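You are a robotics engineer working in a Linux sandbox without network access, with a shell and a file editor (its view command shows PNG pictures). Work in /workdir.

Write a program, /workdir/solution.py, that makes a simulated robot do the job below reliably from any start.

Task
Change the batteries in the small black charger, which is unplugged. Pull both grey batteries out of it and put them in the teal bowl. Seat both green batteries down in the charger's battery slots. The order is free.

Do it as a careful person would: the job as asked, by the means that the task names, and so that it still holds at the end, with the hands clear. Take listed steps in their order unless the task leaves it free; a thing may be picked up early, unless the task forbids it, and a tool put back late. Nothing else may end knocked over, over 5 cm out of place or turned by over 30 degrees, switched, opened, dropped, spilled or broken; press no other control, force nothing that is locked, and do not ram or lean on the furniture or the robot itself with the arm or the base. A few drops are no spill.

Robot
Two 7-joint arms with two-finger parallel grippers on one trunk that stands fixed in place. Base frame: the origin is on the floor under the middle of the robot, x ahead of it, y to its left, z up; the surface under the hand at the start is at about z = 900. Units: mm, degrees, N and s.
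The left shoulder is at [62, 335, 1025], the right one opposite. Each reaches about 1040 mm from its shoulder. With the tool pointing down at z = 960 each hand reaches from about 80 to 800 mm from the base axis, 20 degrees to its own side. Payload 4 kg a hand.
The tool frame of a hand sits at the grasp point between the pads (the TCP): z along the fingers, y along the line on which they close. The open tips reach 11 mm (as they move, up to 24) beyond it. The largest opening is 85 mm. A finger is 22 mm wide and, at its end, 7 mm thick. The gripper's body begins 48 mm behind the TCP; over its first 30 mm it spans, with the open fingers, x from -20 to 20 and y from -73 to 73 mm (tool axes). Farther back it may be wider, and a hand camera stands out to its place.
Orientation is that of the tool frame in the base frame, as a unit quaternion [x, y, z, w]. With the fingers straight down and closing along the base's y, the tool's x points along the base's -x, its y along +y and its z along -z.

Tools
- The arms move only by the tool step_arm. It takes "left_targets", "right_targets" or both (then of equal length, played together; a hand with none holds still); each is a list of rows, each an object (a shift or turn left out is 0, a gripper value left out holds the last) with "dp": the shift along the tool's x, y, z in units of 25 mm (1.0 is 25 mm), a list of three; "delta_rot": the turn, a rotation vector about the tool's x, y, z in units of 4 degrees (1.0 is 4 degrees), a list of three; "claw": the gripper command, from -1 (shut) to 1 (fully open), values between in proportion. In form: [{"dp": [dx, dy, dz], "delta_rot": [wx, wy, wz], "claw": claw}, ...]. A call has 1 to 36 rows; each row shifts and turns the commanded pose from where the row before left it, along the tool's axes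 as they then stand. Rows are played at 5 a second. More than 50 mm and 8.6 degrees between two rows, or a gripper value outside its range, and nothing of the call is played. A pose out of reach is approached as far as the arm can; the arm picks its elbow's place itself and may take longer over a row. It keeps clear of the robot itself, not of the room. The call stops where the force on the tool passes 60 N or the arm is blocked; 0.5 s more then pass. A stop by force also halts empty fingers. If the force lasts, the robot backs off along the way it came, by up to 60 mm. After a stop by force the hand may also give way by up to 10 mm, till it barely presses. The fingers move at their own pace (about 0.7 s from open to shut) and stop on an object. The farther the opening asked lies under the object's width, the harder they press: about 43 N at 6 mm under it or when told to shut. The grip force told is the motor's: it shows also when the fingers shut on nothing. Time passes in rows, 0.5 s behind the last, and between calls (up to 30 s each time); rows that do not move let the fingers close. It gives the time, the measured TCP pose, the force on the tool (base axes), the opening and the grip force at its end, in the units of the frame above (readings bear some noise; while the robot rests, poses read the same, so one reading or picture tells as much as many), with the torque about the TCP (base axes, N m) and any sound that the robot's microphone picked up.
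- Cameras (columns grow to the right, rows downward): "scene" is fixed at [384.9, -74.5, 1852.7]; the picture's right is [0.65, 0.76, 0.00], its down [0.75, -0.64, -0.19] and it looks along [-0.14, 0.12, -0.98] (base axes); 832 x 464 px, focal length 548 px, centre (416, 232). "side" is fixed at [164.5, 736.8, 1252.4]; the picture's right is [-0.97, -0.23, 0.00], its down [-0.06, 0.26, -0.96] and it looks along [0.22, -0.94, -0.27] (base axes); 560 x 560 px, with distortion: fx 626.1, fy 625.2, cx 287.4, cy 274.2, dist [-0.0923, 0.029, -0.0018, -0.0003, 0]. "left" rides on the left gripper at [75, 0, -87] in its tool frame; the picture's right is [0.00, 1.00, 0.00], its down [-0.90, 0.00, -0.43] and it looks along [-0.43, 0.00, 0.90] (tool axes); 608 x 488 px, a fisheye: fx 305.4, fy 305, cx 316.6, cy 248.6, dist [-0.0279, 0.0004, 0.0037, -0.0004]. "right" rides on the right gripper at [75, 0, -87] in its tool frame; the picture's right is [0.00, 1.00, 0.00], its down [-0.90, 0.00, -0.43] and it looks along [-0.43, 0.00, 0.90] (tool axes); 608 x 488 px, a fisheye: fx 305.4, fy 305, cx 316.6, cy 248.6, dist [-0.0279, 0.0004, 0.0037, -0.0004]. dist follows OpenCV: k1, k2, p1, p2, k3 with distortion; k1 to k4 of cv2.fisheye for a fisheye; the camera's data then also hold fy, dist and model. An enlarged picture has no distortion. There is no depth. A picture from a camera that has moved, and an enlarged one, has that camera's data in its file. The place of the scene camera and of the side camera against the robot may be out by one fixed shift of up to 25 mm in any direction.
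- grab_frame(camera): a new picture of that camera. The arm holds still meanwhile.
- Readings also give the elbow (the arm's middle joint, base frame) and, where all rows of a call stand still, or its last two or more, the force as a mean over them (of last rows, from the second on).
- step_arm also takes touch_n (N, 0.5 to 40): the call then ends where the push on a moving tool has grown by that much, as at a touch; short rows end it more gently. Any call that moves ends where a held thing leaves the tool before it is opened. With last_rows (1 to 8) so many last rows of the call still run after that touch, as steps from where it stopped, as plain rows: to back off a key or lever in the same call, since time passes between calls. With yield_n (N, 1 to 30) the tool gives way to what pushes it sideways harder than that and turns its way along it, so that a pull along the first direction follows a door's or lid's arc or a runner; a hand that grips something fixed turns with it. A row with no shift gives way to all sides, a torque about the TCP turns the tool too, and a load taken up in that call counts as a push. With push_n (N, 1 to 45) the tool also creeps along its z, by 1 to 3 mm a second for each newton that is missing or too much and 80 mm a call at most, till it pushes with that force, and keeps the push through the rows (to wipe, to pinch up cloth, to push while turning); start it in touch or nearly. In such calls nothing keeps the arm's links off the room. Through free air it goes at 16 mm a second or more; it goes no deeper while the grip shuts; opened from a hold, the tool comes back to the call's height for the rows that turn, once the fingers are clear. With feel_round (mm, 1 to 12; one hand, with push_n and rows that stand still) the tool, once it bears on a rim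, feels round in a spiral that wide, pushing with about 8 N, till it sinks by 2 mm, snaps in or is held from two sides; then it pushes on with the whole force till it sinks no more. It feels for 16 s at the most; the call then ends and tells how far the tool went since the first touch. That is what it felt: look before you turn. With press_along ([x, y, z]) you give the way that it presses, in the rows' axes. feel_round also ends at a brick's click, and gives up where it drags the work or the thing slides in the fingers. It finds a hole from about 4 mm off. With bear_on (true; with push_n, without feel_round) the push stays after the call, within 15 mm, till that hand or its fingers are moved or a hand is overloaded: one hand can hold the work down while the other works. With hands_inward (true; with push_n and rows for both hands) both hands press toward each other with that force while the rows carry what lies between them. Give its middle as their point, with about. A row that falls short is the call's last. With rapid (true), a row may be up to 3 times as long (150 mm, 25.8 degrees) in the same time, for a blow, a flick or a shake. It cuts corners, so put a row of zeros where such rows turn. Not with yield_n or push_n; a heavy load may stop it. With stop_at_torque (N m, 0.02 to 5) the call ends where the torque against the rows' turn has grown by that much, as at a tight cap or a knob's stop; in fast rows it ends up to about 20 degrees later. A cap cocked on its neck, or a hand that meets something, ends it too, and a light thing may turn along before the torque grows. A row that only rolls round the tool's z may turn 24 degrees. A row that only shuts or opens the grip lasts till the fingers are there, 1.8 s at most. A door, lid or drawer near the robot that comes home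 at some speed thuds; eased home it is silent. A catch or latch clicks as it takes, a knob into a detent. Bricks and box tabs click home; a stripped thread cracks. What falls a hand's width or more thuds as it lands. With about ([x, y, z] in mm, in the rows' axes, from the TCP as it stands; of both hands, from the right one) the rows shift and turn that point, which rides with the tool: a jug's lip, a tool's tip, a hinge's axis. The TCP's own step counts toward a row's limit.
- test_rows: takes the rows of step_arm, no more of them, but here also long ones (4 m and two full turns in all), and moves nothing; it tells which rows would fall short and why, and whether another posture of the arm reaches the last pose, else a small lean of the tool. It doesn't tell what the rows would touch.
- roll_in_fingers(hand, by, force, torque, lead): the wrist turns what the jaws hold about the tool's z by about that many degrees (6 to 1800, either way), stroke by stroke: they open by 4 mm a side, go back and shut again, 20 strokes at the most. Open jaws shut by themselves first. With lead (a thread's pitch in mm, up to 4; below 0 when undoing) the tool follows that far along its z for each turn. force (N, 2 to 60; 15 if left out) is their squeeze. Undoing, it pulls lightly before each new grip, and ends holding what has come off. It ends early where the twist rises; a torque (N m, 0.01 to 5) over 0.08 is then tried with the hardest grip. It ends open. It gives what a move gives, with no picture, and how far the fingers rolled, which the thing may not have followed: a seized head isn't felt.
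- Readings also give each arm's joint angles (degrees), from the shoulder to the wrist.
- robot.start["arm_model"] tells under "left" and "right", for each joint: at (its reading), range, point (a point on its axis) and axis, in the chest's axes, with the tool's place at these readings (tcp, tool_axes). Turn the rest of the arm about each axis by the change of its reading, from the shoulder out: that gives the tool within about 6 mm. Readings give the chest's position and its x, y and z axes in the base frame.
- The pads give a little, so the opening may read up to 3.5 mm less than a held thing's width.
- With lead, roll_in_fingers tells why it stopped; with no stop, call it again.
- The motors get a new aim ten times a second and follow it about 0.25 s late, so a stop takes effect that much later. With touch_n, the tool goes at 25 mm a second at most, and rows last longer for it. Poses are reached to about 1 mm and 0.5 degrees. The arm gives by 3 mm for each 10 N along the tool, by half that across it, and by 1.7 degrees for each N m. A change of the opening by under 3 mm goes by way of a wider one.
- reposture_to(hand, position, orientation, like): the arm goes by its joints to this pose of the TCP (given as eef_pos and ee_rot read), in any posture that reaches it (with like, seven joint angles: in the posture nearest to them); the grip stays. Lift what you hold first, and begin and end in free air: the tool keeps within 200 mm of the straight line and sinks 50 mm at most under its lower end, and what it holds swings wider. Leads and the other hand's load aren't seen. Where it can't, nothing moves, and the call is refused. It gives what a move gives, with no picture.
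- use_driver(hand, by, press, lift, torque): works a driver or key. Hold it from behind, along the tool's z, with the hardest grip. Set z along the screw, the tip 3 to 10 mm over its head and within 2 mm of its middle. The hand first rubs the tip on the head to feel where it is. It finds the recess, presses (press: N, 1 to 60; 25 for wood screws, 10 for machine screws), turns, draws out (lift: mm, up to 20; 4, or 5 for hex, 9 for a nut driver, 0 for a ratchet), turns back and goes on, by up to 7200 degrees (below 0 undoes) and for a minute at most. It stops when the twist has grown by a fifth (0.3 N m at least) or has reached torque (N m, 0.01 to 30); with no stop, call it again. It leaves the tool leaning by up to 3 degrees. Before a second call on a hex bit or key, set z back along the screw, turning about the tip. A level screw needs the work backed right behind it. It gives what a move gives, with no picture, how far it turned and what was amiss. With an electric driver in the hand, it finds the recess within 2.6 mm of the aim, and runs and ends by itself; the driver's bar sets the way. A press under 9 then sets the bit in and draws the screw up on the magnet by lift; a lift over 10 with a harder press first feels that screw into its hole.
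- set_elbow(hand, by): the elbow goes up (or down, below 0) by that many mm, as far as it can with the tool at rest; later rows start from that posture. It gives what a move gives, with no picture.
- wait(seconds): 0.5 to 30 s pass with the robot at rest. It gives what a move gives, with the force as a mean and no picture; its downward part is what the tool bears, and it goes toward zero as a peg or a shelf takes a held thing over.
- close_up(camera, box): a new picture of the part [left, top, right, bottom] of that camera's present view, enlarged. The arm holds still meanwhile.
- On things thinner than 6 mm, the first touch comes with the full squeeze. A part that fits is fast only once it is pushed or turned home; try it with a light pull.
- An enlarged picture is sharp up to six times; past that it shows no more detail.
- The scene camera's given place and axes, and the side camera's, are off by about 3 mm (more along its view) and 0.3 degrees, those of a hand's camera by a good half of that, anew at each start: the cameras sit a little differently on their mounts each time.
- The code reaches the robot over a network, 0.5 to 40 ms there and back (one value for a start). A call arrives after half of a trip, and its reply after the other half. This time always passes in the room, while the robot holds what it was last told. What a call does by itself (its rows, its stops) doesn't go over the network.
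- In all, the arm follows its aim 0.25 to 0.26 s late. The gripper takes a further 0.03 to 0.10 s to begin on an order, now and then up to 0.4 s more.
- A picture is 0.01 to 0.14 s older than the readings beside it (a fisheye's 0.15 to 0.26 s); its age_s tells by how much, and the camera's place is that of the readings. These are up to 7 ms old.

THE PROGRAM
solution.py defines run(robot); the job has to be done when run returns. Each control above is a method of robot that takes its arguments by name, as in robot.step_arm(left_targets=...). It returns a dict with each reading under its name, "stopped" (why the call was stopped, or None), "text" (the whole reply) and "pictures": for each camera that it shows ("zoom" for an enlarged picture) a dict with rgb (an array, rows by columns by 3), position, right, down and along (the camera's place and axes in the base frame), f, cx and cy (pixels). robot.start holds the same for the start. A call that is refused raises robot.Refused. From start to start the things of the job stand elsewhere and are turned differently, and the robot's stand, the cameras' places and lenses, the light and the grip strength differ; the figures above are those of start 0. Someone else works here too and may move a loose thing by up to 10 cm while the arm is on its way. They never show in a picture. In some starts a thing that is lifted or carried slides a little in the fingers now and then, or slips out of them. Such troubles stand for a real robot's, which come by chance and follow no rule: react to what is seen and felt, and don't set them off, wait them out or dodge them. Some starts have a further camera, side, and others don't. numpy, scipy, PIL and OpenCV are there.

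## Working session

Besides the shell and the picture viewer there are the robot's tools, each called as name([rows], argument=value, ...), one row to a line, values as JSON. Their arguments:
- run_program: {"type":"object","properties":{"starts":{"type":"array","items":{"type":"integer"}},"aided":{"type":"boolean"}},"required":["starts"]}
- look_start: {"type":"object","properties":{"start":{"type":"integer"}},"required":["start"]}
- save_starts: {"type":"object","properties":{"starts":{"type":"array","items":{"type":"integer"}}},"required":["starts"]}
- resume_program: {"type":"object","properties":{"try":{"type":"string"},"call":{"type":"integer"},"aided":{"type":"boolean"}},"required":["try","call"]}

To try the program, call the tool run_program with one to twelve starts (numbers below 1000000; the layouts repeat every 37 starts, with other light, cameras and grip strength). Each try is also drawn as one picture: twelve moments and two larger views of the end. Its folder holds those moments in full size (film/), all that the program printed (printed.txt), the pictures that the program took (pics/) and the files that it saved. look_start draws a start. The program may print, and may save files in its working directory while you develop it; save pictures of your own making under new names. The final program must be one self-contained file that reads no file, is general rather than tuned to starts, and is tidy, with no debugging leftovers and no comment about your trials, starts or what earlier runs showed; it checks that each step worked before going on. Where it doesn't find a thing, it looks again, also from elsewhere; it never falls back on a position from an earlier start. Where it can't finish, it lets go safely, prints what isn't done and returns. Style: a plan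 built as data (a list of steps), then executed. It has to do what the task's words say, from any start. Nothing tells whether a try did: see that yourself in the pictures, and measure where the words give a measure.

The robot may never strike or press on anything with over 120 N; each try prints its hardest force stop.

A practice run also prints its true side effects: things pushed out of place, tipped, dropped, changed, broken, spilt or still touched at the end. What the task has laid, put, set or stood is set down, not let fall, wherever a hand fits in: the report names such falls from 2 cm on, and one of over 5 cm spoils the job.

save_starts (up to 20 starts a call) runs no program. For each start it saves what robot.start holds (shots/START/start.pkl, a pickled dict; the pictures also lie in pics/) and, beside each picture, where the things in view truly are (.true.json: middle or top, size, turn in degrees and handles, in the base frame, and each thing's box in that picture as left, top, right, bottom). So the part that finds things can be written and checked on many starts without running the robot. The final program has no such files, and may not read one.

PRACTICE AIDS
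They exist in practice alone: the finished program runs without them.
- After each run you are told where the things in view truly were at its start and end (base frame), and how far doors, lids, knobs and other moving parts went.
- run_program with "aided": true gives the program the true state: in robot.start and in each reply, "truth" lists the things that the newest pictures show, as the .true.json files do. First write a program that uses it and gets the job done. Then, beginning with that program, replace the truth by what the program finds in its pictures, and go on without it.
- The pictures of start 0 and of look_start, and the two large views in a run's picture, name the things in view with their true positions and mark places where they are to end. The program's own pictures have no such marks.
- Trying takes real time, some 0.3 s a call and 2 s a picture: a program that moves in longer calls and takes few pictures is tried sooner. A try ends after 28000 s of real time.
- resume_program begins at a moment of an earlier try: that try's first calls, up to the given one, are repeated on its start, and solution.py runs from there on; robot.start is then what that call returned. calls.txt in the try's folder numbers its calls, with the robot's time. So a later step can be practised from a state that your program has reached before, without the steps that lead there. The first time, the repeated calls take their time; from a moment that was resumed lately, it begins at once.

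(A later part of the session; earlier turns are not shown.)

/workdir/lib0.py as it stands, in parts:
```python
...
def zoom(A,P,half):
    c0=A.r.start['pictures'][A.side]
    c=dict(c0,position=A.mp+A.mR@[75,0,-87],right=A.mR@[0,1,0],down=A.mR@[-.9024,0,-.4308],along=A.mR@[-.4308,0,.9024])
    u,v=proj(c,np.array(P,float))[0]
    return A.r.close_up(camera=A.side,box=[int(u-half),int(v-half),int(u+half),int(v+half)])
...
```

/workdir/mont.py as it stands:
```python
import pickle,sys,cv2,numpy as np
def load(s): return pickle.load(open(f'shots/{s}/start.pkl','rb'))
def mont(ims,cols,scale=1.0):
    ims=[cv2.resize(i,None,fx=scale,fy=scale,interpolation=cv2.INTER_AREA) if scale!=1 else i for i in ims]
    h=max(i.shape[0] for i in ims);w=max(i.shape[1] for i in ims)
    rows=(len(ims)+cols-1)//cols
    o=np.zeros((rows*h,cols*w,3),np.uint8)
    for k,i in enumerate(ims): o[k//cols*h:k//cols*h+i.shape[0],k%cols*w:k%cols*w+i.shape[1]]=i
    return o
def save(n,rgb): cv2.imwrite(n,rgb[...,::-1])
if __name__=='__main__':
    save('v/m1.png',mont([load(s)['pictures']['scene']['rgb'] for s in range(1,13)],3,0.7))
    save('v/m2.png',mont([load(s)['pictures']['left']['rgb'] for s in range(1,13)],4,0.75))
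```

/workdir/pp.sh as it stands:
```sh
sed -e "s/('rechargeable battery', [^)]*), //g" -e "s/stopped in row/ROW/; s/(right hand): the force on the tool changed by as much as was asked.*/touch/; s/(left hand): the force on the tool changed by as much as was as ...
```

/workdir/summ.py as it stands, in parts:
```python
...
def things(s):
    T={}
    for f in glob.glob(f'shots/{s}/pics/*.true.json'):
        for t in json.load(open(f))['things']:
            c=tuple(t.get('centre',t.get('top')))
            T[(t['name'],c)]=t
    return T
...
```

```bash
cd /workdir; sed -e "s/('rechargeable battery', \[342[^)]*), //g; s/rechargeable battery/gr/g; s/('spent battery', \[34[^)]*), //g" runs/006_start0/printed.txt > /tmp/p.txt; bash pp.sh /tmp/p.txt | head -102 | tail -96 | sed -e 's/ T \[[^]]*\]//; s/rot \[[^]]*\]//';  python3 -c "
import glob,cv2
from mont import *
fs=sorted(glob.glob('runs/006_start0/pics/*zoom.png'))
print(fs)
cv2.imwrite('v/m1.png',mont([cv2.imread(f) for f in fs[:8]],4,0.8))
"
```

```text
fine right t 12.9 cmd [585.7 17. 968.8] at [585.5 18.2 968.2]  F [-0.1 0.3 -0.3] w 14.8 g 0.0 
fine right t 13.7 cmd [585.2 16.8 968.6] at [585.7 16.8 967.3]  F [ 0.2 -0.3 0.3] w 14.8 g 0.0 
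down right t 16.6 cmd [585.2 16.8 949.6] at [585. 17.1 954.5]  F [0.1 0.9 0.9] w 14.8 g 0.1 stop ROW 12 touch
 TRUTH [(sp, [587, 18, 932], 90, 1), (sp, [586, 42, 931], 90, 2), (rightS, [615, 17, 928], 1), (ch, [580, 30, 916], -90, 0), ( leftS, [615, 43, 928], 1)]
grip right t 18.1 cmd [585. 17.1 954.5] at [585. 17.1 954. ]  F [ 0.4 -0.2 -0.1] w 13.7 g 42.7 
 TRUTH [(sp, [586, 17, 931], 90, 0), (sp, [586, 42, 931], 90, 2), (rightS, [615, 17, 928], 1), (ch, [580, 30, 916], -90, 0), ( leftS, [614, 43, 928], 1)]
sink right t 19.4 cmd [585. 17.1 953.5] at [585. 17.1 954. ]  F [-0.3 -0.5 2.3] w 13.7 g 42.8 
 TRUTH [(sp, [586, 17, 931], 90, 0), (sp, [586, 42, 931], 90, 2), (rightS, [615, 17, 928], 1), (ch, [580, 30, 916], -90, 0), ( leftS, [614, 43, 928], 1)]
pivot right t 20.7 cmd [582.4 17.1 955.4] at [581.7 17.6 954.8]  F [-0.1 0.4 -0.5] w 13.7 g 42.8 
 TRUTH [(sp, [585, 18, 931], 90, 2), (sp, [585, 42, 931], 90, 2), (rightS, [613, 17, 928], 1), (ch, [579, 30, 916], -90, 0), ( leftS, [613, 43, 928], 1)]
pivot right t 21.8 cmd [579.7 17.1 957.1] at [579.6 17.3 955.9]  F [-0.7 1. -1.6] w 13.7 g 42.2 
 TRUTH [(sp, [585, 17, 933], 90, 5), (sp, [585, 42, 931], 90, 2), (rightS, [613, 17, 928], 1.3), (ch, [579, 30, 916], -90, 0), ( leftS, [613, 43, 928], 1)]
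 right t 22.6 cmd [579.7 17.1 997.1] at [579.7 15.2 995.9]  F [ 1.5 -0.7 -0.2] w 13.7 g 43.0 
 TRUTH [(sp, [585, 15, 973], 90, 5), (sp, [585, 42, 931], 89, 2), (rightS, [612, 16, 928], -0), ( leftS, [613, 42, 928], 0.9), (ch, [578, 30, 916], -91, 0)]
 right t 24.7 cmd [ 340. -145. 1020.] at [ 337.1 -144.4 1020.5]  F [-0.8 -0.6 0. ] w 13.7 g 42.7 
 right t 25.6 cmd [ 340. -145. 950.] at [ 339.4 -145.8 950.2]  F [ 0.5 -0.3 0.3] w 13.7 g 42.8 
bowl right t 27.9 cmd [ 340. -145. 925.] at [ 339.4 -145.1 936.1]  F [-0.3 0.4 -0.1] w 13.7 g 42.6 stop ROW 9 touch
 TRUTH [(sp, [585, 42, 931], 89, 2), (ch, [578, 30, 916], -91, 0), (rightS, [612, 16, 928], -0), ( leftS, [613, 42, 928], 0.9)]
 right t 29.5 cmd [ 339.4 -145.1 936.1] at [ 339.5 -145.1 936.1]  F [ 0.6 -0.1 0.4] w 18.4 g 0.0 
 right t 30.4 cmd [ 339.4 -145.1 1016.1] at [ 338.7 -146. 1016. ]  F [ 0.2 0.4 -0.2] w 18.4 g 0.0 
 TRUTH [(sp, [585, 42, 931], 89, 2), (ch, [578, 30, 916], -91, 0), (rightS, [612, 16, 928], -0), ( leftS, [613, 42, 928], 0.9)]
 right t 33.3 cmd [ 587. 30. 1020.] at [ 585.9 31.7 1021.8]  F [ 0.5 -0.2 -1. ] w 18.4 g 0.2 
 right t 34.2 cmd [587. 42. 968.] at [586.3 42.9 970.1]  F [ 0.4 -0.6 0.7] w 15.6 g 0.1 
fine right t 35.8 cmd [585.7 41.1 965.9] at [585. 41.6 967.6]  F [0.7 0.4 1.2] w 15.6 g 0.1 
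fine right t 36.5 cmd [585.7 41.5 966.3] at [585. 41.7 967.5]  F [1. 0. 1.4] w 15.6 g 0.1 
down right t 39.4 cmd [585.7 41.5 947.3] at [585.8 41.3 950.9]  F [ 0.1 -0.1 4. ] w 15.6 g 0.6 
 TRUTH [(sp, [585, 42, 931], 89, 2), ( leftS, [613, 42, 928], 0.9), (ch, [579, 30, 916], -91, 0), (rightS, [612, 16, 928], -0)]
grip right t 40.9 cmd [585.7 41.5 947.3] at [585.9 41.8 950.9]  F [-0.9 1.7 2.8] w 14.1 g 42.9 
 TRUTH [(sp, [585, 42, 931], 90, 0), ( leftS, [613, 42, 928], 1), (ch, [579, 29, 916], -90, 0), (rightS, [612, 16, 928], -0)]
sink right t 42.3 cmd [585.7 41.5 946.3] at [586. 41.7 950.9]  F [-1.6 0.6 4.3] w 14.1 g 42.8 
 TRUTH [(sp, [585, 42, 931], 90, 0), ( leftS, [613, 42, 928], 1), (ch, [579, 29, 916], -90, 0), (rightS, [612, 16, 928], -0)]
pivot right t 43.4 cmd [583.8 41.5 948.3] at [584.4 41.4 952.4]  F [-0.1 0.8 5.3] w 14.1 g 42.9 
 TRUTH [(sp, [585, 42, 933], 90, 4), ( leftS, [614, 42, 928], 1.3), (ch, [579, 29, 916], -90, 0), (rightS, [612, 16, 928], -0)]
pivot right t 44.5 cmd [581.6 41.5 950.1] at [582.6 41.5 954.2]  F [0.8 0.2 5.6] w 14.1 g 42.7 
 TRUTH [(sp, [585, 42, 935], 90, 9), ( leftS, [613, 42, 928], 0.4), (ch, [579, 29, 916], -90, 0), (rightS, [612, 16, 928], -0)]
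 right t 45.4 cmd [581.6 41.5 990.1] at [580.8 40.2 991.4]  F [-0.6 -0.1 0.4] w 14.1 g 43.1 
 TRUTH [(sp, [583, 40, 972], 90, 9), ( leftS, [611, 41, 928], -0), (rightS, [611, 15, 928], -0), (ch, [578, 28, 916], -90, 0)]
 right t 47.5 cmd [ 340. -121. 1020.] at [ 340.4 -122.2 1020. ]  F [ 0.7 -0.9 -0.6] w 14.1 g 42.3 
 right t 48.5 cmd [ 340. -121. 950.] at [ 338.8 -119.9 949.5]  F [-0.5 0.4 0.6] w 14.1 g 42.9 
bowl right t 51.4 cmd [ 340. -121. 925.] at [ 339.9 -120.8 931.1]  F [-1. -0.3 1.2] w 14.1 g 43.0 stop ROW 12 touch
 TRUTH [(sp, [339, -121, 911], 90, 1), (ch, [578, 28, 916], -90, 0), (rightS, [611, 15, 928], -0), ( leftS, [611, 41, 928], -0)]
 right t 53.1 cmd [ 339.9 -120.8 931.1] at [ 339.9 -120.8 931.1]  F [-0.5 -0.4 -0.5] w 18.5 g 0.0 
 right t 54.0 cmd [ 339.9 -120.8 1011.1] at [ 340.1 -123. 1011.8]  F [-0.5 0. 0.3] w 18.5 g 0.1 
 TRUTH [(sp, [339, -119, 911], 90, 15), (ch, [578, 28, 916], -90, 0), (rightS, [611, 15, 928], -0), ( leftS, [611, 41, 928], -0)]
 right t 55.6 cmd [ 300. -280. 1120.] at [ 302.1 -280.4 1122.8]  F [ 0.3 -0.3 0. ] w 18.5 g 0.1 
 left t 57.5 cmd [ 456. 219. 1000.] at [ 456.1 218.9 1001.1]  F [ 0.2 -0.5 0.4] w 29.4 g 0.1 
 left t 58.5 cmd [456. 219. 945.] at [455.6 218.7 946. ]  F [-0.1 -0.4 -0.3] w 29.4 g 0.0 
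fine left t 59.2 cmd [456.4 219.3 944. ] at [456.1 219.4 945.9]  F [0.1 0.6 0.3] w 29.4 g 0.0 
fine left t 59.9 cmd [456.3 218.9 943.1] at [455.9 219.2 944.8]  F [-0.5 -0.5 -0.8] w 29.4 g 0.0 
 left t 61.6 cmd [456.3 218.9 924.1] at [455.7 219.6 925.1]  F [ 0.1 -0.1 0.3] w 29.4 g 0.1 
grip left t 63.4 cmd [456.3 218.9 924.1] at [455.7 219.6 925.3]  F [ 0. 0.3 -0.1] w 13.9 g 42.7 
 TRUTH [(gr, [456, 220, 907], 90, 0), (ch, [578, 28, 916], -90, 0), ( leftS, [611, 41, 928], -0), (rightS, [611, 15, 928], -0)]
 left t 64.3 cmd [ 456. 219. 1000.] at [ 455.6 219.9 1002.4]  F [-0.1 -0.4 -0.3] w 13.9 g 43.2 
 left t 65.7 cmd [ 500. 100. 1000.] at [ 500.3 101.4 1001.5]  F [ 0. -0.2 -0.6] w 13.9 g 42.5 
 left t 68.6 cmd [ 500. 100. 1000.] at [ 499.8 100.2 1000.2]  F [-0.2 0. -1.4] w 13.9 g 42.7 
 left t 71.7 cmd [ 588. 18. 1000.] at [ 587.6 18.7 1000.6]  F [ 0. -0.8 -0.2] w 13.9 g 42.9 
 left t 72.6 cmd [589. 18. 965.] at [588.8 17.3 966.1]  F [-0.9 0.3 -0.6] w 13.9 g 42.2 
fine left t 73.4 cmd [589.2 18.7 963.9] at [588.8 18.9 964.9]  F [0. 0.1 0.1] w 13.9 g 42.2 
fine left t 74.1 cmd [589.4 17.8 964. ] at [589.7 18. 965. ]  F [ 0.4 -0.2 -0.7] w 13.9 g 42.5 
 TRUTH [(gr, [589, 18, 947], -90, 0), (rightS, [611, 15, 928], -0), ( leftS, [611, 41, 928], -0), (ch, [578, 28, 916], -90, 0)]
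RESUME
ins left t 75.5 cmd [589.4 17.8 962.5] at [589. 17.5 964.1]  F [ 0.2 -0.8 0.2] w 13.9 g 43.5 
 TRUTH [(gr, [589, 17, 946], -90, 0), (rightS, [611, 15, 928], -0), ( leftS, [611, 41, 928], -0), (ch, [578, 28, 916], -90, 0)]
ins left t 76.8 cmd [589.4 17.8 961. ] at [589.1 17.5 962.3]  F [ 0.2 0.1 -0.4] w 13.9 g 42.7 
 TRUTH [(gr, [589, 18, 944], -90, 0), (rightS, [611, 15, 928], -0), ( leftS, [611, 41, 928], -0), (ch, [578, 28, 916], -90, 0)]
ins left t 78.2 cmd [589.4 17.8 959.5] at [589.8 18.2 960.7]  F [ 0.6 -0.4 0.1] w 13.9 g 42.6 
 TRUTH [(gr, [589, 18, 942], -90, 0), (rightS, [611, 15, 928], -0), ( leftS, [611, 41, 928], -0), (ch, [578, 28, 916], -90, 0)]
ins left t 79.5 cmd [589.4 17.8 958. ] at [589.8 18.2 960.6]  F [-0.3 0.3 1.1] w 13.9 g 42.6 
 TRUTH [(gr, [589, 18, 942], -90, 0), (rightS, [611, 15, 928], -0), ( leftS, [611, 41, 928], -0), (ch, [578, 28, 916], -90, 0)]
ins left t 80.8 cmd [589.4 17.8 956.5] at [589.3 18.2 960.4]  F [-0.4 0. 4.9] w 13.9 g 43.3 
 TRUTH [(gr, [589, 18, 942], -90, 0), (rightS, [611, 15, 928], -0), ( leftS, [611, 41, 928], -0), (ch, [578, 28, 916], -90, 0)]
ins left t 82.2 cmd [589.4 17.8 955. ] at [589.7 18. 960.4]  F [-0.9 1.1 5.9] w 13.9 g 43.1 
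 TRUTH [(gr, [589, 18, 942], -90, 0), (rightS, [611, 15, 928], -0), ( leftS, [611, 41, 928], -0), (ch, [578, 28, 916], -90, 0)]
ins left t 83.5 cmd [589.4 17.8 953.5] at [590.1 18. 960.2]  F [ 0.8 -0.9 8.4] w 13.9 g 43.5 
 TRUTH [(gr, [590, 18, 942], -90, 1), (rightS, [611, 15, 928], -0), ( leftS, [611, 41, 928], -0), (ch, [578, 28, 916], -90, 0)]
ins left t 84.8 cmd [589.4 17.8 952. ] at [590.1 18.1 960. ]  F [-1.4 -0.5 9.6] w 13.9 g 42.8 
 TRUTH [(gr, [590, 18, 942], -90, 1), (rightS, [611, 15, 928], -0), ( leftS, [611, 41, 928], -0), (ch, [578, 28, 916], -90, 0)]
ins left t 86.2 cmd [589.4 17.8 950.5] at [590.2 17.9 959.9]  F [-0.6 1. 11. ] w 13.9 g 43.0 
 TRUTH [(gr, [590, 18, 942], -90, 1), (rightS, [611, 15, 928], -0), ( leftS, [611, 41, 928], -0), (ch, [578, 28, 916], -90, 0)]
ins left t 87.5 cmd [589.4 17.8 949. ] at [590.5 17.6 958.9]  F [-1.7 0.8 12.7] w 13.9 g 43.0 
 TRUTH [(gr, [590, 18, 941], -90, 3), (rightS, [611, 15, 928], -0), ( leftS, [611, 41, 928], -0), (ch, [578, 28, 916], -90, 0)]
ins left t 88.9 cmd [589.4 17.8 947.5] at [590.4 17.7 956.4]  F [-2.6 0.3 11.7] w 13.9 g 42.5 
 TRUTH [(gr, [590, 18, 939], -90, 7), (rightS, [611, 15, 928], -0), ( leftS, [611, 41, 928], -0), (ch, [578, 28, 916], -90, 0)]
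 left t 90.7 cmd [589.4 17.8 947.5] at [590.3 17.8 956.6]  F [ 0.1 0.1 -0.2] w 16.1 g 0.0 
 TRUTH [(gr, [590, 19, 937], -94, 21), (rightS, [611, 15, 928], -0), ( leftS, [611, 41, 928], -0), (ch, [578, 28, 916], -90, 0)]
 left t 92.0 cmd [589.4 17.8 972.5] at [589.2 17.3 974.2]  F [-0.6 -0.1 0.4] w 16.1 g 0.2 
 TRUTH [(gr, [590, 19, 937], -95, 21), (rightS, [611, 15, 928], -0), ( leftS, [611, 41, 928], -0), (ch, [578, 28, 916], -90, 0)]
 left t 93.4 cmd [587. 42. 975.] at [586.8 41.2 976.7]  F [0. 0.8 0.4] w 0.0 g 32.3 
floor left t 97.4 cmd [587. 42. 940.] at [585.7 42.5 947.9]  F [ 0.1 -0.1 1.4] w 0.0 g 32.5 stop ROW 17 touch
 left t 98.1 cmd [587. 42. 975.] at [588.4 40.9 974.9]  F [-0.2 0.7 -0.2] w 0.0 g 32.6 
 left t 98.9 cmd [587. 18. 975.] at [588.3 18. 975.6]  F [ 0.2 -1.2 0.2] w 0.0 g 32.5 
top left t 101.0 cmd [587. 18. 940.] at [588.1 17.4 969.6]  F [-0.4 -0.2 0.3] w 0.0 g 32.7 stop ROW 8 touch
 TRUTH [(gr, [590, 19, 936], -95, 21), (rightS, [612, 15, 928], -0), ( leftS, [611, 41, 928], -0), (ch, [578, 28, 916], -90, 0)]
 left t 101.8 cmd [ 587. 18. 1000.] at [586.8 18.7 999.5]  F [-1.1 0.3 -1. ] w 0.0 g 32.4 
 left t 103.4 cmd [ 760. -60. 1000.] at [649. -9.2 998.7]  F [-0.8 0. -0.2] w 0.0 g 32.9 
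time_s: 103.4
['runs/006_start0/pics/002_zoom.png', 'runs/006_start0/pics/005_zoom.png', 'runs/006_start0/pics/006_zoom.png', 'runs/006_start0/pics/008_zoom.png', 'runs/006_start0/pics/062_zoom.png', 'runs/006_start0/pics/067_zoom.png', 'runs/006_start0/pics/081_zoom.png', 'runs/006_start0/pics/085_zoom.png']
```

View /workdir/v/m1.png

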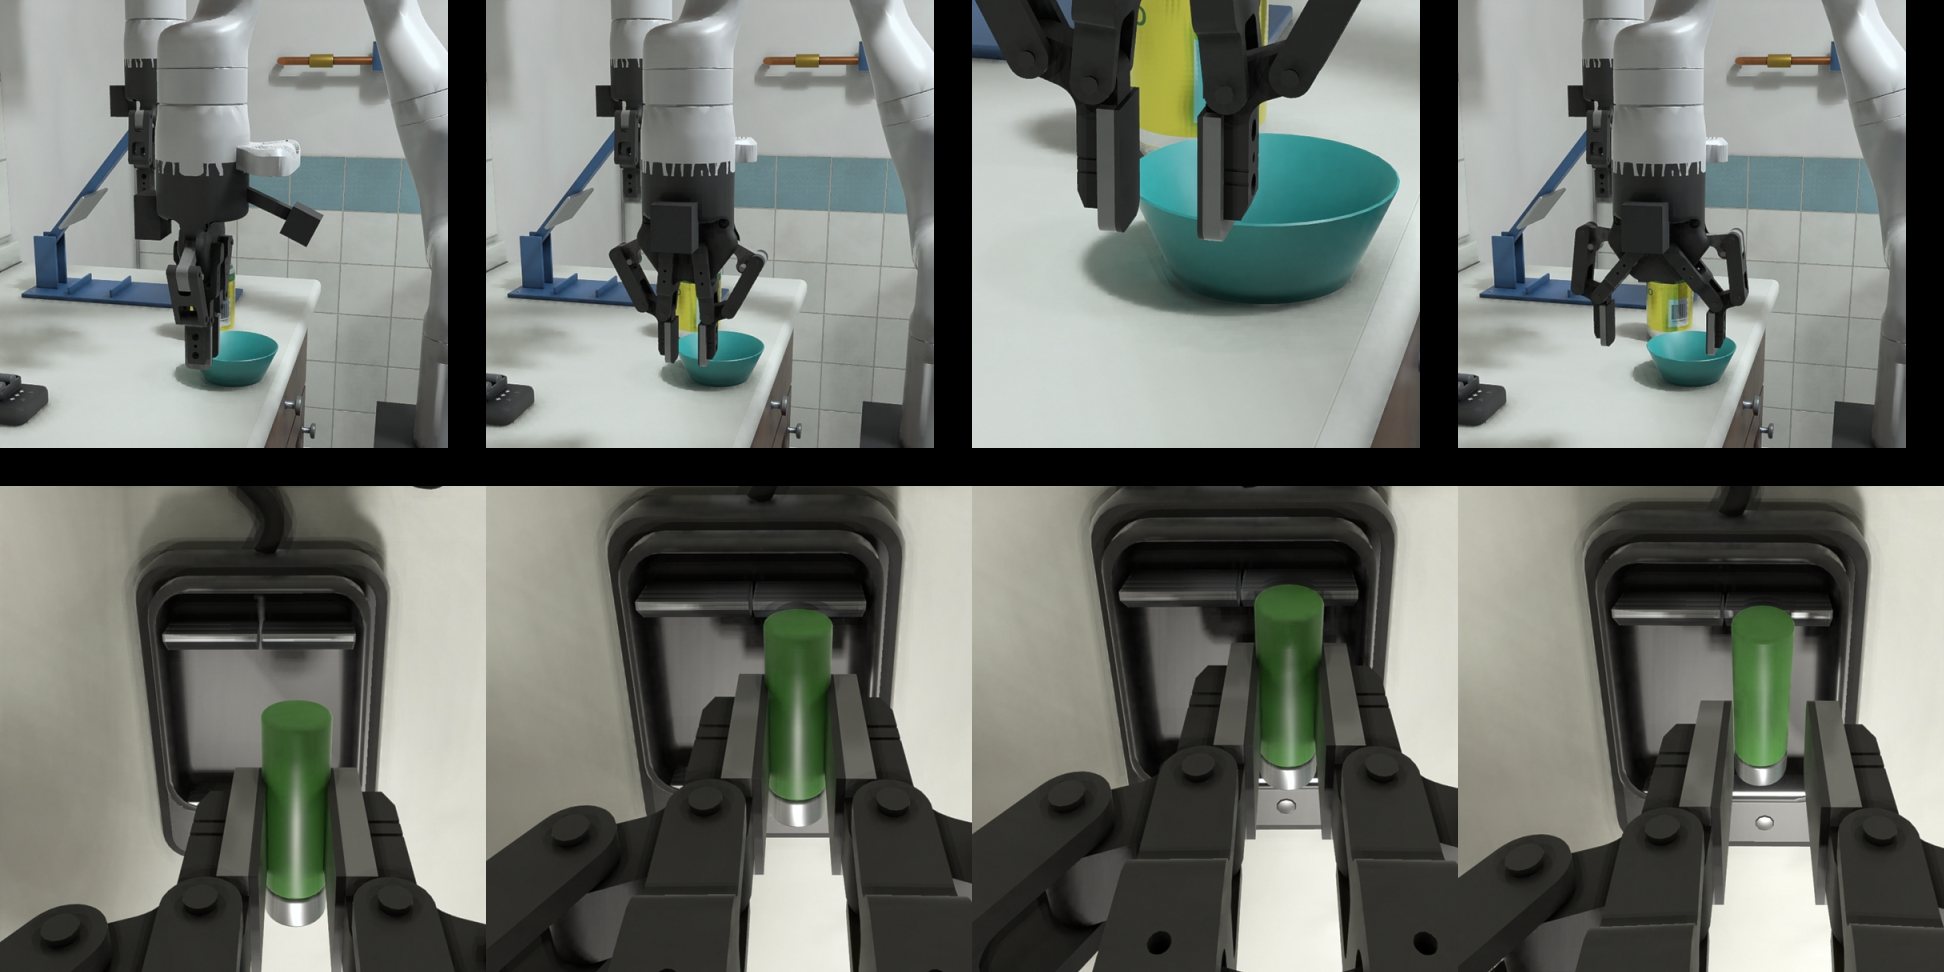

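```bash
cd /workdir; mkdir -p src; cat > src/core.py <<'E'
"""Change the batteries in the small black charger.

The hand cameras find the things. The job is a list of steps; each step is tried, checked
and, if need be, tried again. Lengths are in mm, angles in degrees, forces in N.
"""
import itertools
from collections import namedtuple

import cv2
import numpy as np
from scipy import ndimage
from scipy.optimize import least_squares
from scipy.spatial.transform import Rotation

# The robot
UP = np.array([0.0, 0.0, 1.0])
FINGERS_DOWN = np.diag([-1.0, 1.0, -1.0])
SHOULDER = {"left": np.array([62.0, 335.0, 1025.0]), "right": np.array([62.0, -335.0, 1025.0])}
OUTWARD = {"left": 1.0, "right": -1.0}
WRIST_BACK = 310.0       # from the TCP back to the wrist joint
WRIST_REACH = 716.0      # from the shoulder to the wrist, with the elbow still bent
TIP = 24.0               # how far nearly shut fingertips reach beyond the TCP
FULL_OPENING = 85.0
LENS_AT = np.array([75.0, 0.0, -87.0])

TABLE_Z = 900.0

Pose = namedtuple("Pose", "p R")


class Setback(Exception):
    """A try at a step did not work; the step may be tried again."""


# ---------------------------------------------------------------- geometry

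def turn(axis, degrees):
    return Rotation.from_rotvec(np.radians(degrees) * np.asarray(axis, float)).as_matrix()


def heading(degrees):
    return np.array([np.cos(np.radians(degrees)), np.sin(np.radians(degrees)), 0.0])


def bearing(vector):
    return float(np.degrees(np.arctan2(vector[1], vector[0])))


def wrap(degrees):
    return (degrees + 180.0) % 360.0 - 180.0


def unit(vector):
    return vector / max(np.linalg.norm(vector), 1e-9)


def angle_between(R1, R2):
    return float(np.degrees(Rotation.from_matrix(R1.T @ R2).magnitude()))


def attitude(yaw, pitch=0.0, roll=0.0):
    """Fingers down with the camera behind `yaw`; pitch tips the hand's top toward `yaw`, roll to its right."""
    return turn(UP, yaw) @ turn([1, 0, 0], roll) @ turn([0, 1, 0], pitch) @ FINGERS_DOWN


def yaw_and_lean(R):
    """Split an attitude into a turn about the vertical and a lean (a level rotation vector)."""
    axis = np.cross(UP, -R[:, 2])
    lean = unit(axis) * np.arctan2(np.linalg.norm(axis), -R[2, 2])
    upright = Rotation.from_rotvec(-lean).as_matrix() @ R
    return bearing(-upright[:, 0]), lean


def raised(pose, height):
    return Pose(pose.p + height * UP, pose.R)


def swung(pose, pivot, axis, degrees):
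    Q = turn(axis, degrees)
    return Pose(pivot + Q @ (pose.p - pivot), Q @ pose.R)


# ---------------------------------------------------------------- cameras

class View:
    """One picture with the camera that took it."""

    def __init__(self, picture, tool, mount):
        self.picture, self.tool = picture, tool
        self.rgb = picture.get("rgb")
        self.position, self.axes = self.mounted(mount)

    def mounted(self, mount):
        """The camera's place and axes, given how it sits off its stated mount (shift and turn, tool axes)."""
        axes = np.column_stack([self.picture[name] for name in ("right", "down", "along")])
        return (self.picture["position"] + self.tool.R @ mount[:3],
                Rotation.from_rotvec(self.tool.R @ np.radians(mount[3:])).as_matrix() @ axes)

    def project(self, points):
        c = self.picture
        x, y, z = np.moveaxis((np.asarray(points) - self.position) @ self.axes, -1, 0)
        if c.get("model") == "fisheye":
            r = np.hypot(x, y) + 1e-9
            theta = np.minimum(np.arctan2(r, z), 1.45)
            scale = theta * np.polyval([*c["dist"][::-1], 1.0], theta ** 2) / r
        else:
            scale = 1.0 / np.maximum(z, 1e-3)
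        return np.stack([c["cx"] + c["f"] * x * scale - 0.5, c["cy"] + c.get("fy", c["f"]) * y * scale - 0.5], -1)

    def sample(self, image, points):
        """What `image`, laid over this picture, shows at a 2-D array of points in space."""
        where = self.project(points).astype(np.float32)
        return cv2.remap(image, where[..., 0], where[..., 1], cv2.INTER_LINEAR)


class Grid:
    """Square cells on a level plane; rows run along x, columns along y."""

    def __init__(self, low, high, cell):
        self.low, self.cell = np.asarray(low, float)[:2], cell
        self.shape = tuple(np.ceil((np.asarray(high, float)[:2] - self.low) / cell).astype(int))

    @classmethod
    def around(cls, centre, half, cell):
        return cls(centre[:2] - half, centre[:2] + half, cell)

    def points(self, z):
        rows, columns = np.indices(self.shape)
        return np.stack([self.low[0] + rows * self.cell, self.low[1] + columns * self.cell,
                         np.full(self.shape, float(z))], -1)

    def place(self, cells):
        return self.low + np.asarray(cells, float) * self.cell

    def index(self, points):
        cells = np.rint((np.asarray(points)[..., :2] - self.low) / self.cell).astype(int)
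        cells = np.clip(cells, 0, np.array(self.shape) - 1)
        return cells[..., 0], cells[..., 1]

    def disc(self, diameter):
        size = int(diameter / self.cell) | 1
        return cv2.getStructuringElement(cv2.MORPH_ELLIPSE, (size, size))


# ---------------------------------------------------------------- one arm

class Hand:
    def __init__(self, robot, side):
        self.robot, self.side = robot, side
        self.mount = np.zeros(6)
        self.read(robot.start)
        self.aim = self.pose
        lens = robot.start["pictures"][side]
        self.lens = {key: lens[key] for key in ("f", "fy", "cx", "cy", "dist", "model") if key in lens}
        self.lens_axes = {name: self.pose.R.T @ lens[name] for name in ("right", "down", "along")}
        self.picture_size = np.array(lens["rgb"].shape[1::-1])

    def read(self, reply):
        self.pose = Pose(np.array(reply[self.side + "_eef_pos"], float),
                         Rotation.from_quat(reply[self.side + "_ee_rot"]).as_matrix())
        self.force = np.array(reply[self.side + "_force"], float)
        self.width = reply[self.side + "_width"]
        self.last_joint = reply[self.side + "_joint angles"][6]

    # Reach

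    def wrist_offset(self, pose):
        return pose.p - WRIST_BACK * pose.R[:, 2] - SHOULDER[self.side]

    def middle_yaw(self, pose):
        """The yaw at which the wrist's last joint stands in the middle of its range."""
        return bearing(self.wrist_offset(pose)) + 180.0 * OUTWARD[self.side]

    def can_reach(self, pose):
        twist = wrap(yaw_and_lean(pose.R)[0] - self.middle_yaw(pose))
        return np.linalg.norm(self.wrist_offset(pose)) <= WRIST_REACH and abs(twist) <= 163.0

    def leaned_to_reach(self, pose):
        """The same place, with the hand's top leaning toward the shoulder as far as the reach asks."""
        axis = unit(np.cross(UP, SHOULDER[self.side] - pose.p))
        for degrees in np.arange(0.0, 50.0, 0.5):
            leaned = swung(pose, pose.p, axis, degrees)
            if np.linalg.norm(self.wrist_offset(leaned)) <= WRIST_REACH + 1.0:
                break
        return leaned

    # Moving

    def route(self, goals, stride):
        """Poses a row apart from the present aim through the goals, turning the way the wrist allows."""
        start = self.aim
        yaw, lean = yaw_and_lean(start.R)
        expected = self.middle_yaw(start) - OUTWARD[self.side] * self.last_joint
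        yaw = expected + wrap(yaw - expected)
        poses = []
        for goal in goals:
            goal_yaw, goal_lean = yaw_and_lean(goal.R)
            near = yaw if abs(wrap(goal_yaw - yaw)) < 3.0 else self.middle_yaw(goal)
            goal_yaw = near + wrap(goal_yaw - near)
            turning = np.hypot(goal_yaw - yaw, np.degrees(np.linalg.norm(goal_lean - lean)))
            count = int(max(np.linalg.norm(goal.p - start.p) / stride, turning / min(stride, 7.5))) + 1
            for share in np.arange(1, count + 1) / count:
                R = Rotation.from_rotvec(lean + share * (goal_lean - lean)).as_matrix()
                poses.append(self.leaned_to_reach(Pose(start.p + share * (goal.p - start.p),
                                                       R @ attitude(yaw + share * (goal_yaw - yaw)))))
            start, yaw, lean = goal, goal_yaw, goal_lean
        return poses

    def rows_through(self, poses):
        rows, last = [], self.aim
        for pose in poses:
            rotation = Rotation.from_matrix(last.R.T @ pose.R).as_rotvec()
            parts = int(np.degrees(np.linalg.norm(rotation)) / 8.4) + 1
            for part in range(parts):
                R = last.R @ Rotation.from_rotvec(rotation * part / parts).as_matrix()
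                rows.append({"dp": (R.T @ (pose.p - last.p) / parts / 25.0).tolist(),
                             "delta_rot": (np.degrees(rotation) / parts / 4.0).tolist()})
            last = pose
        return rows

    def play(self, rows, **options):
        """Play the rows; tell why they were stopped, if they were."""
        for first in range(0, len(rows), 36):
            reply = self.robot.step_arm(**{self.side + "_targets": rows[first:first + 36]}, **options)
            self.read(reply)
            if reply["stopped"]:
                return reply["stopped"]
            if "out of reach" in reply["text"]:
                return "out of reach"
        return None

    def move(self, *goals, stride=40.0, opening=None, rest=0, touch=None):
        """Go through the goals. With `touch` (N), stop at a touch and tell whether there was one."""
        poses = self.route(goals, stride)
        rows = self.rows_through(poses) + [{} for _ in range(rest)]
        if opening is not None:
            rows[0]["claw"] = 2.0 * opening / FULL_OPENING - 1.0
        stop = self.play(rows, **({"touch_n": touch} if touch else {}))
        touched = bool(touch and stop and "as much as was asked" in stop)
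        astray = np.linalg.norm(self.pose.p - poses[-1].p) > 12.0 or angle_between(self.pose.R, poses[-1].R) > 3.0
        self.aim = self.pose if stop or astray else poses[-1]
        if not touched and (stop or astray):
            raise Setback(f"the {self.side} hand did not arrive ({stop})")
        return touched

    def settle(self, goal, within=0.35):
        """Work off the small error with which the arm reaches a pose."""
        for _ in range(4):
            error = goal.p - self.pose.p
            if np.abs(error[:2]).max() < within and abs(error[2]) < 2.0 * within:
                break
            self.move(Pose(self.aim.p + 0.8 * error, goal.R), rest=1)

    def grip(self, opening):
        self.move(self.aim, opening=opening, rest=3)

    # Looking

    def look(self):
        picture = self.robot.grab_frame(camera=self.side)["pictures"][self.side]
        return View(picture, self.pose, self.mount)

    def look_closely(self, point, radius):
        """An enlarged picture of what lies within `radius` of the point."""
        camera = {name: self.pose.R @ axis for name, axis in self.lens_axes.items()}
        view = View({**self.lens, **camera, "position": self.pose.p + self.pose.R @ LENS_AT}, self.pose, self.mount)
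        half = min(self.lens["f"] * np.arctan(radius / np.linalg.norm(point - view.position)), 190.0)
        middle = np.clip(view.project(point), half, self.picture_size - half)
        box = [int(v) for v in (*(middle - half), *(middle + half))]
        picture = self.robot.close_up(camera=self.side, box=box)["pictures"]["zoom"]
        return View(picture, self.pose, self.mount)
E
cat > src/dbg.py <<'E'

# ---- development aids
import pickle
SHOTS=[]
def keep(tag,view):
    SHOTS.append((tag,view.picture,tuple(view.tool)));pickle.dump(SHOTS,open('shots.pkl','wb'))
class Spy:
    def __init__(s,robot,verbose=True):
        s.r=robot;s.start=robot.start;s.Refused=robot.Refused;s.truth=robot.start.get('truth') or [];s.verbose=verbose;s.n=0
    def __getattr__(s,name):
        def call(**k):
            d=getattr(s.r,name)(**k);s.n+=1
            if d.get('truth'): s.truth=d['truth']
            s.last=d
            if s.verbose and name=='step_arm':
                side='left' if 'left_targets' in k else 'right'
                R=Rotation.from_quat(d[side+'_ee_rot']).as_matrix();y,l=yaw_and_lean(R)
                extra=[x for x in d['text'].split('\n') if 'sound' in x or 'reach' in x or 'heard' in x]
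                st=d['stopped'];st='TOUCH' if st and 'as much as' in st else (st or '')
                print(f"  #{s.n} t{d['time_s']} {side[0]} n{len(k[side+'_targets'])} {d[side+'_eef_pos']} yaw{y:.1f} lean{np.round(np.degrees(l[:2]),1)} F{d[side+'_force']} w{d[side+'_width']} {st} {extra or ''}",s.brief())
            return d
        return call
    def brief(s):
        ab={'spent battery':'sp','rechargeable battery':'gr','battery charger':'ch','teal baby bowl':'bw'}
        cur=set()
        for t in s.truth:
            if t['name'] in ab: cur.add(f"{ab[t['name']]}{tuple(int(v) for v in t['centre'])}y{t['yaw']:.0f}t{t['tilt']}".replace(' ',''))
            elif 'spring' in t['name']: cur.add(f"S{t['name'][16]}{abs(t['now'])}")
        new=sorted(cur-getattr(s,'seen',set()));s.seen=cur
        return '| '+' '.join(new) if new else ''
    def T(s,name): return [t for t in s.truth if t['name']==name]
E
cat > body.py <<'E'
def run(robot):
    robot=Spy(robot)
    H={s:Hand(robot,s) for s in('left','right')}
    c=np.array(robot.T('battery charger')[0]['centre'])
    park=lambda h:h.move(Pose(np.array([270,290*OUTWARD[h.side],1130.]),attitude(35*OUTWARD[h.side])))
    park(H['right'])
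    for side,spots in(('left',[(340,360,40),(500,330,30),(520,110,0),(340,110,0)]),('right',[(340,-220,-10),(500,-210,-10),(520,-40,0),(340,-40,0)])):
        h=H[side]
        for x,y,yaw in spots:
            h.move(Pose(np.array([x,y,1130.]),attitude(yaw,-8)),opening=0,rest=2);keep('survey_'+side,h.look())
        m=c+[-32,0,5]
        h.move(Pose(c+[-20,0,170],attitude(0)))
        for yaw,dz in((0,75),(90,75),(180,75),(180,110)):
            R=attitude(yaw*OUTWARD[side])
            h.move(Pose(m+[0,0,dz]-R@[45,0,0]+([15,0,0] if yaw==180 else 0),R),opening=16,rest=2);keep('marks_'+side,h.look_closely(m+[25,0,0],65))
        h.move(raised(h.aim,70));park(h)
E
cat src/core.py src/dbg.py body.py > solution.py
```

```text
(no output)
```

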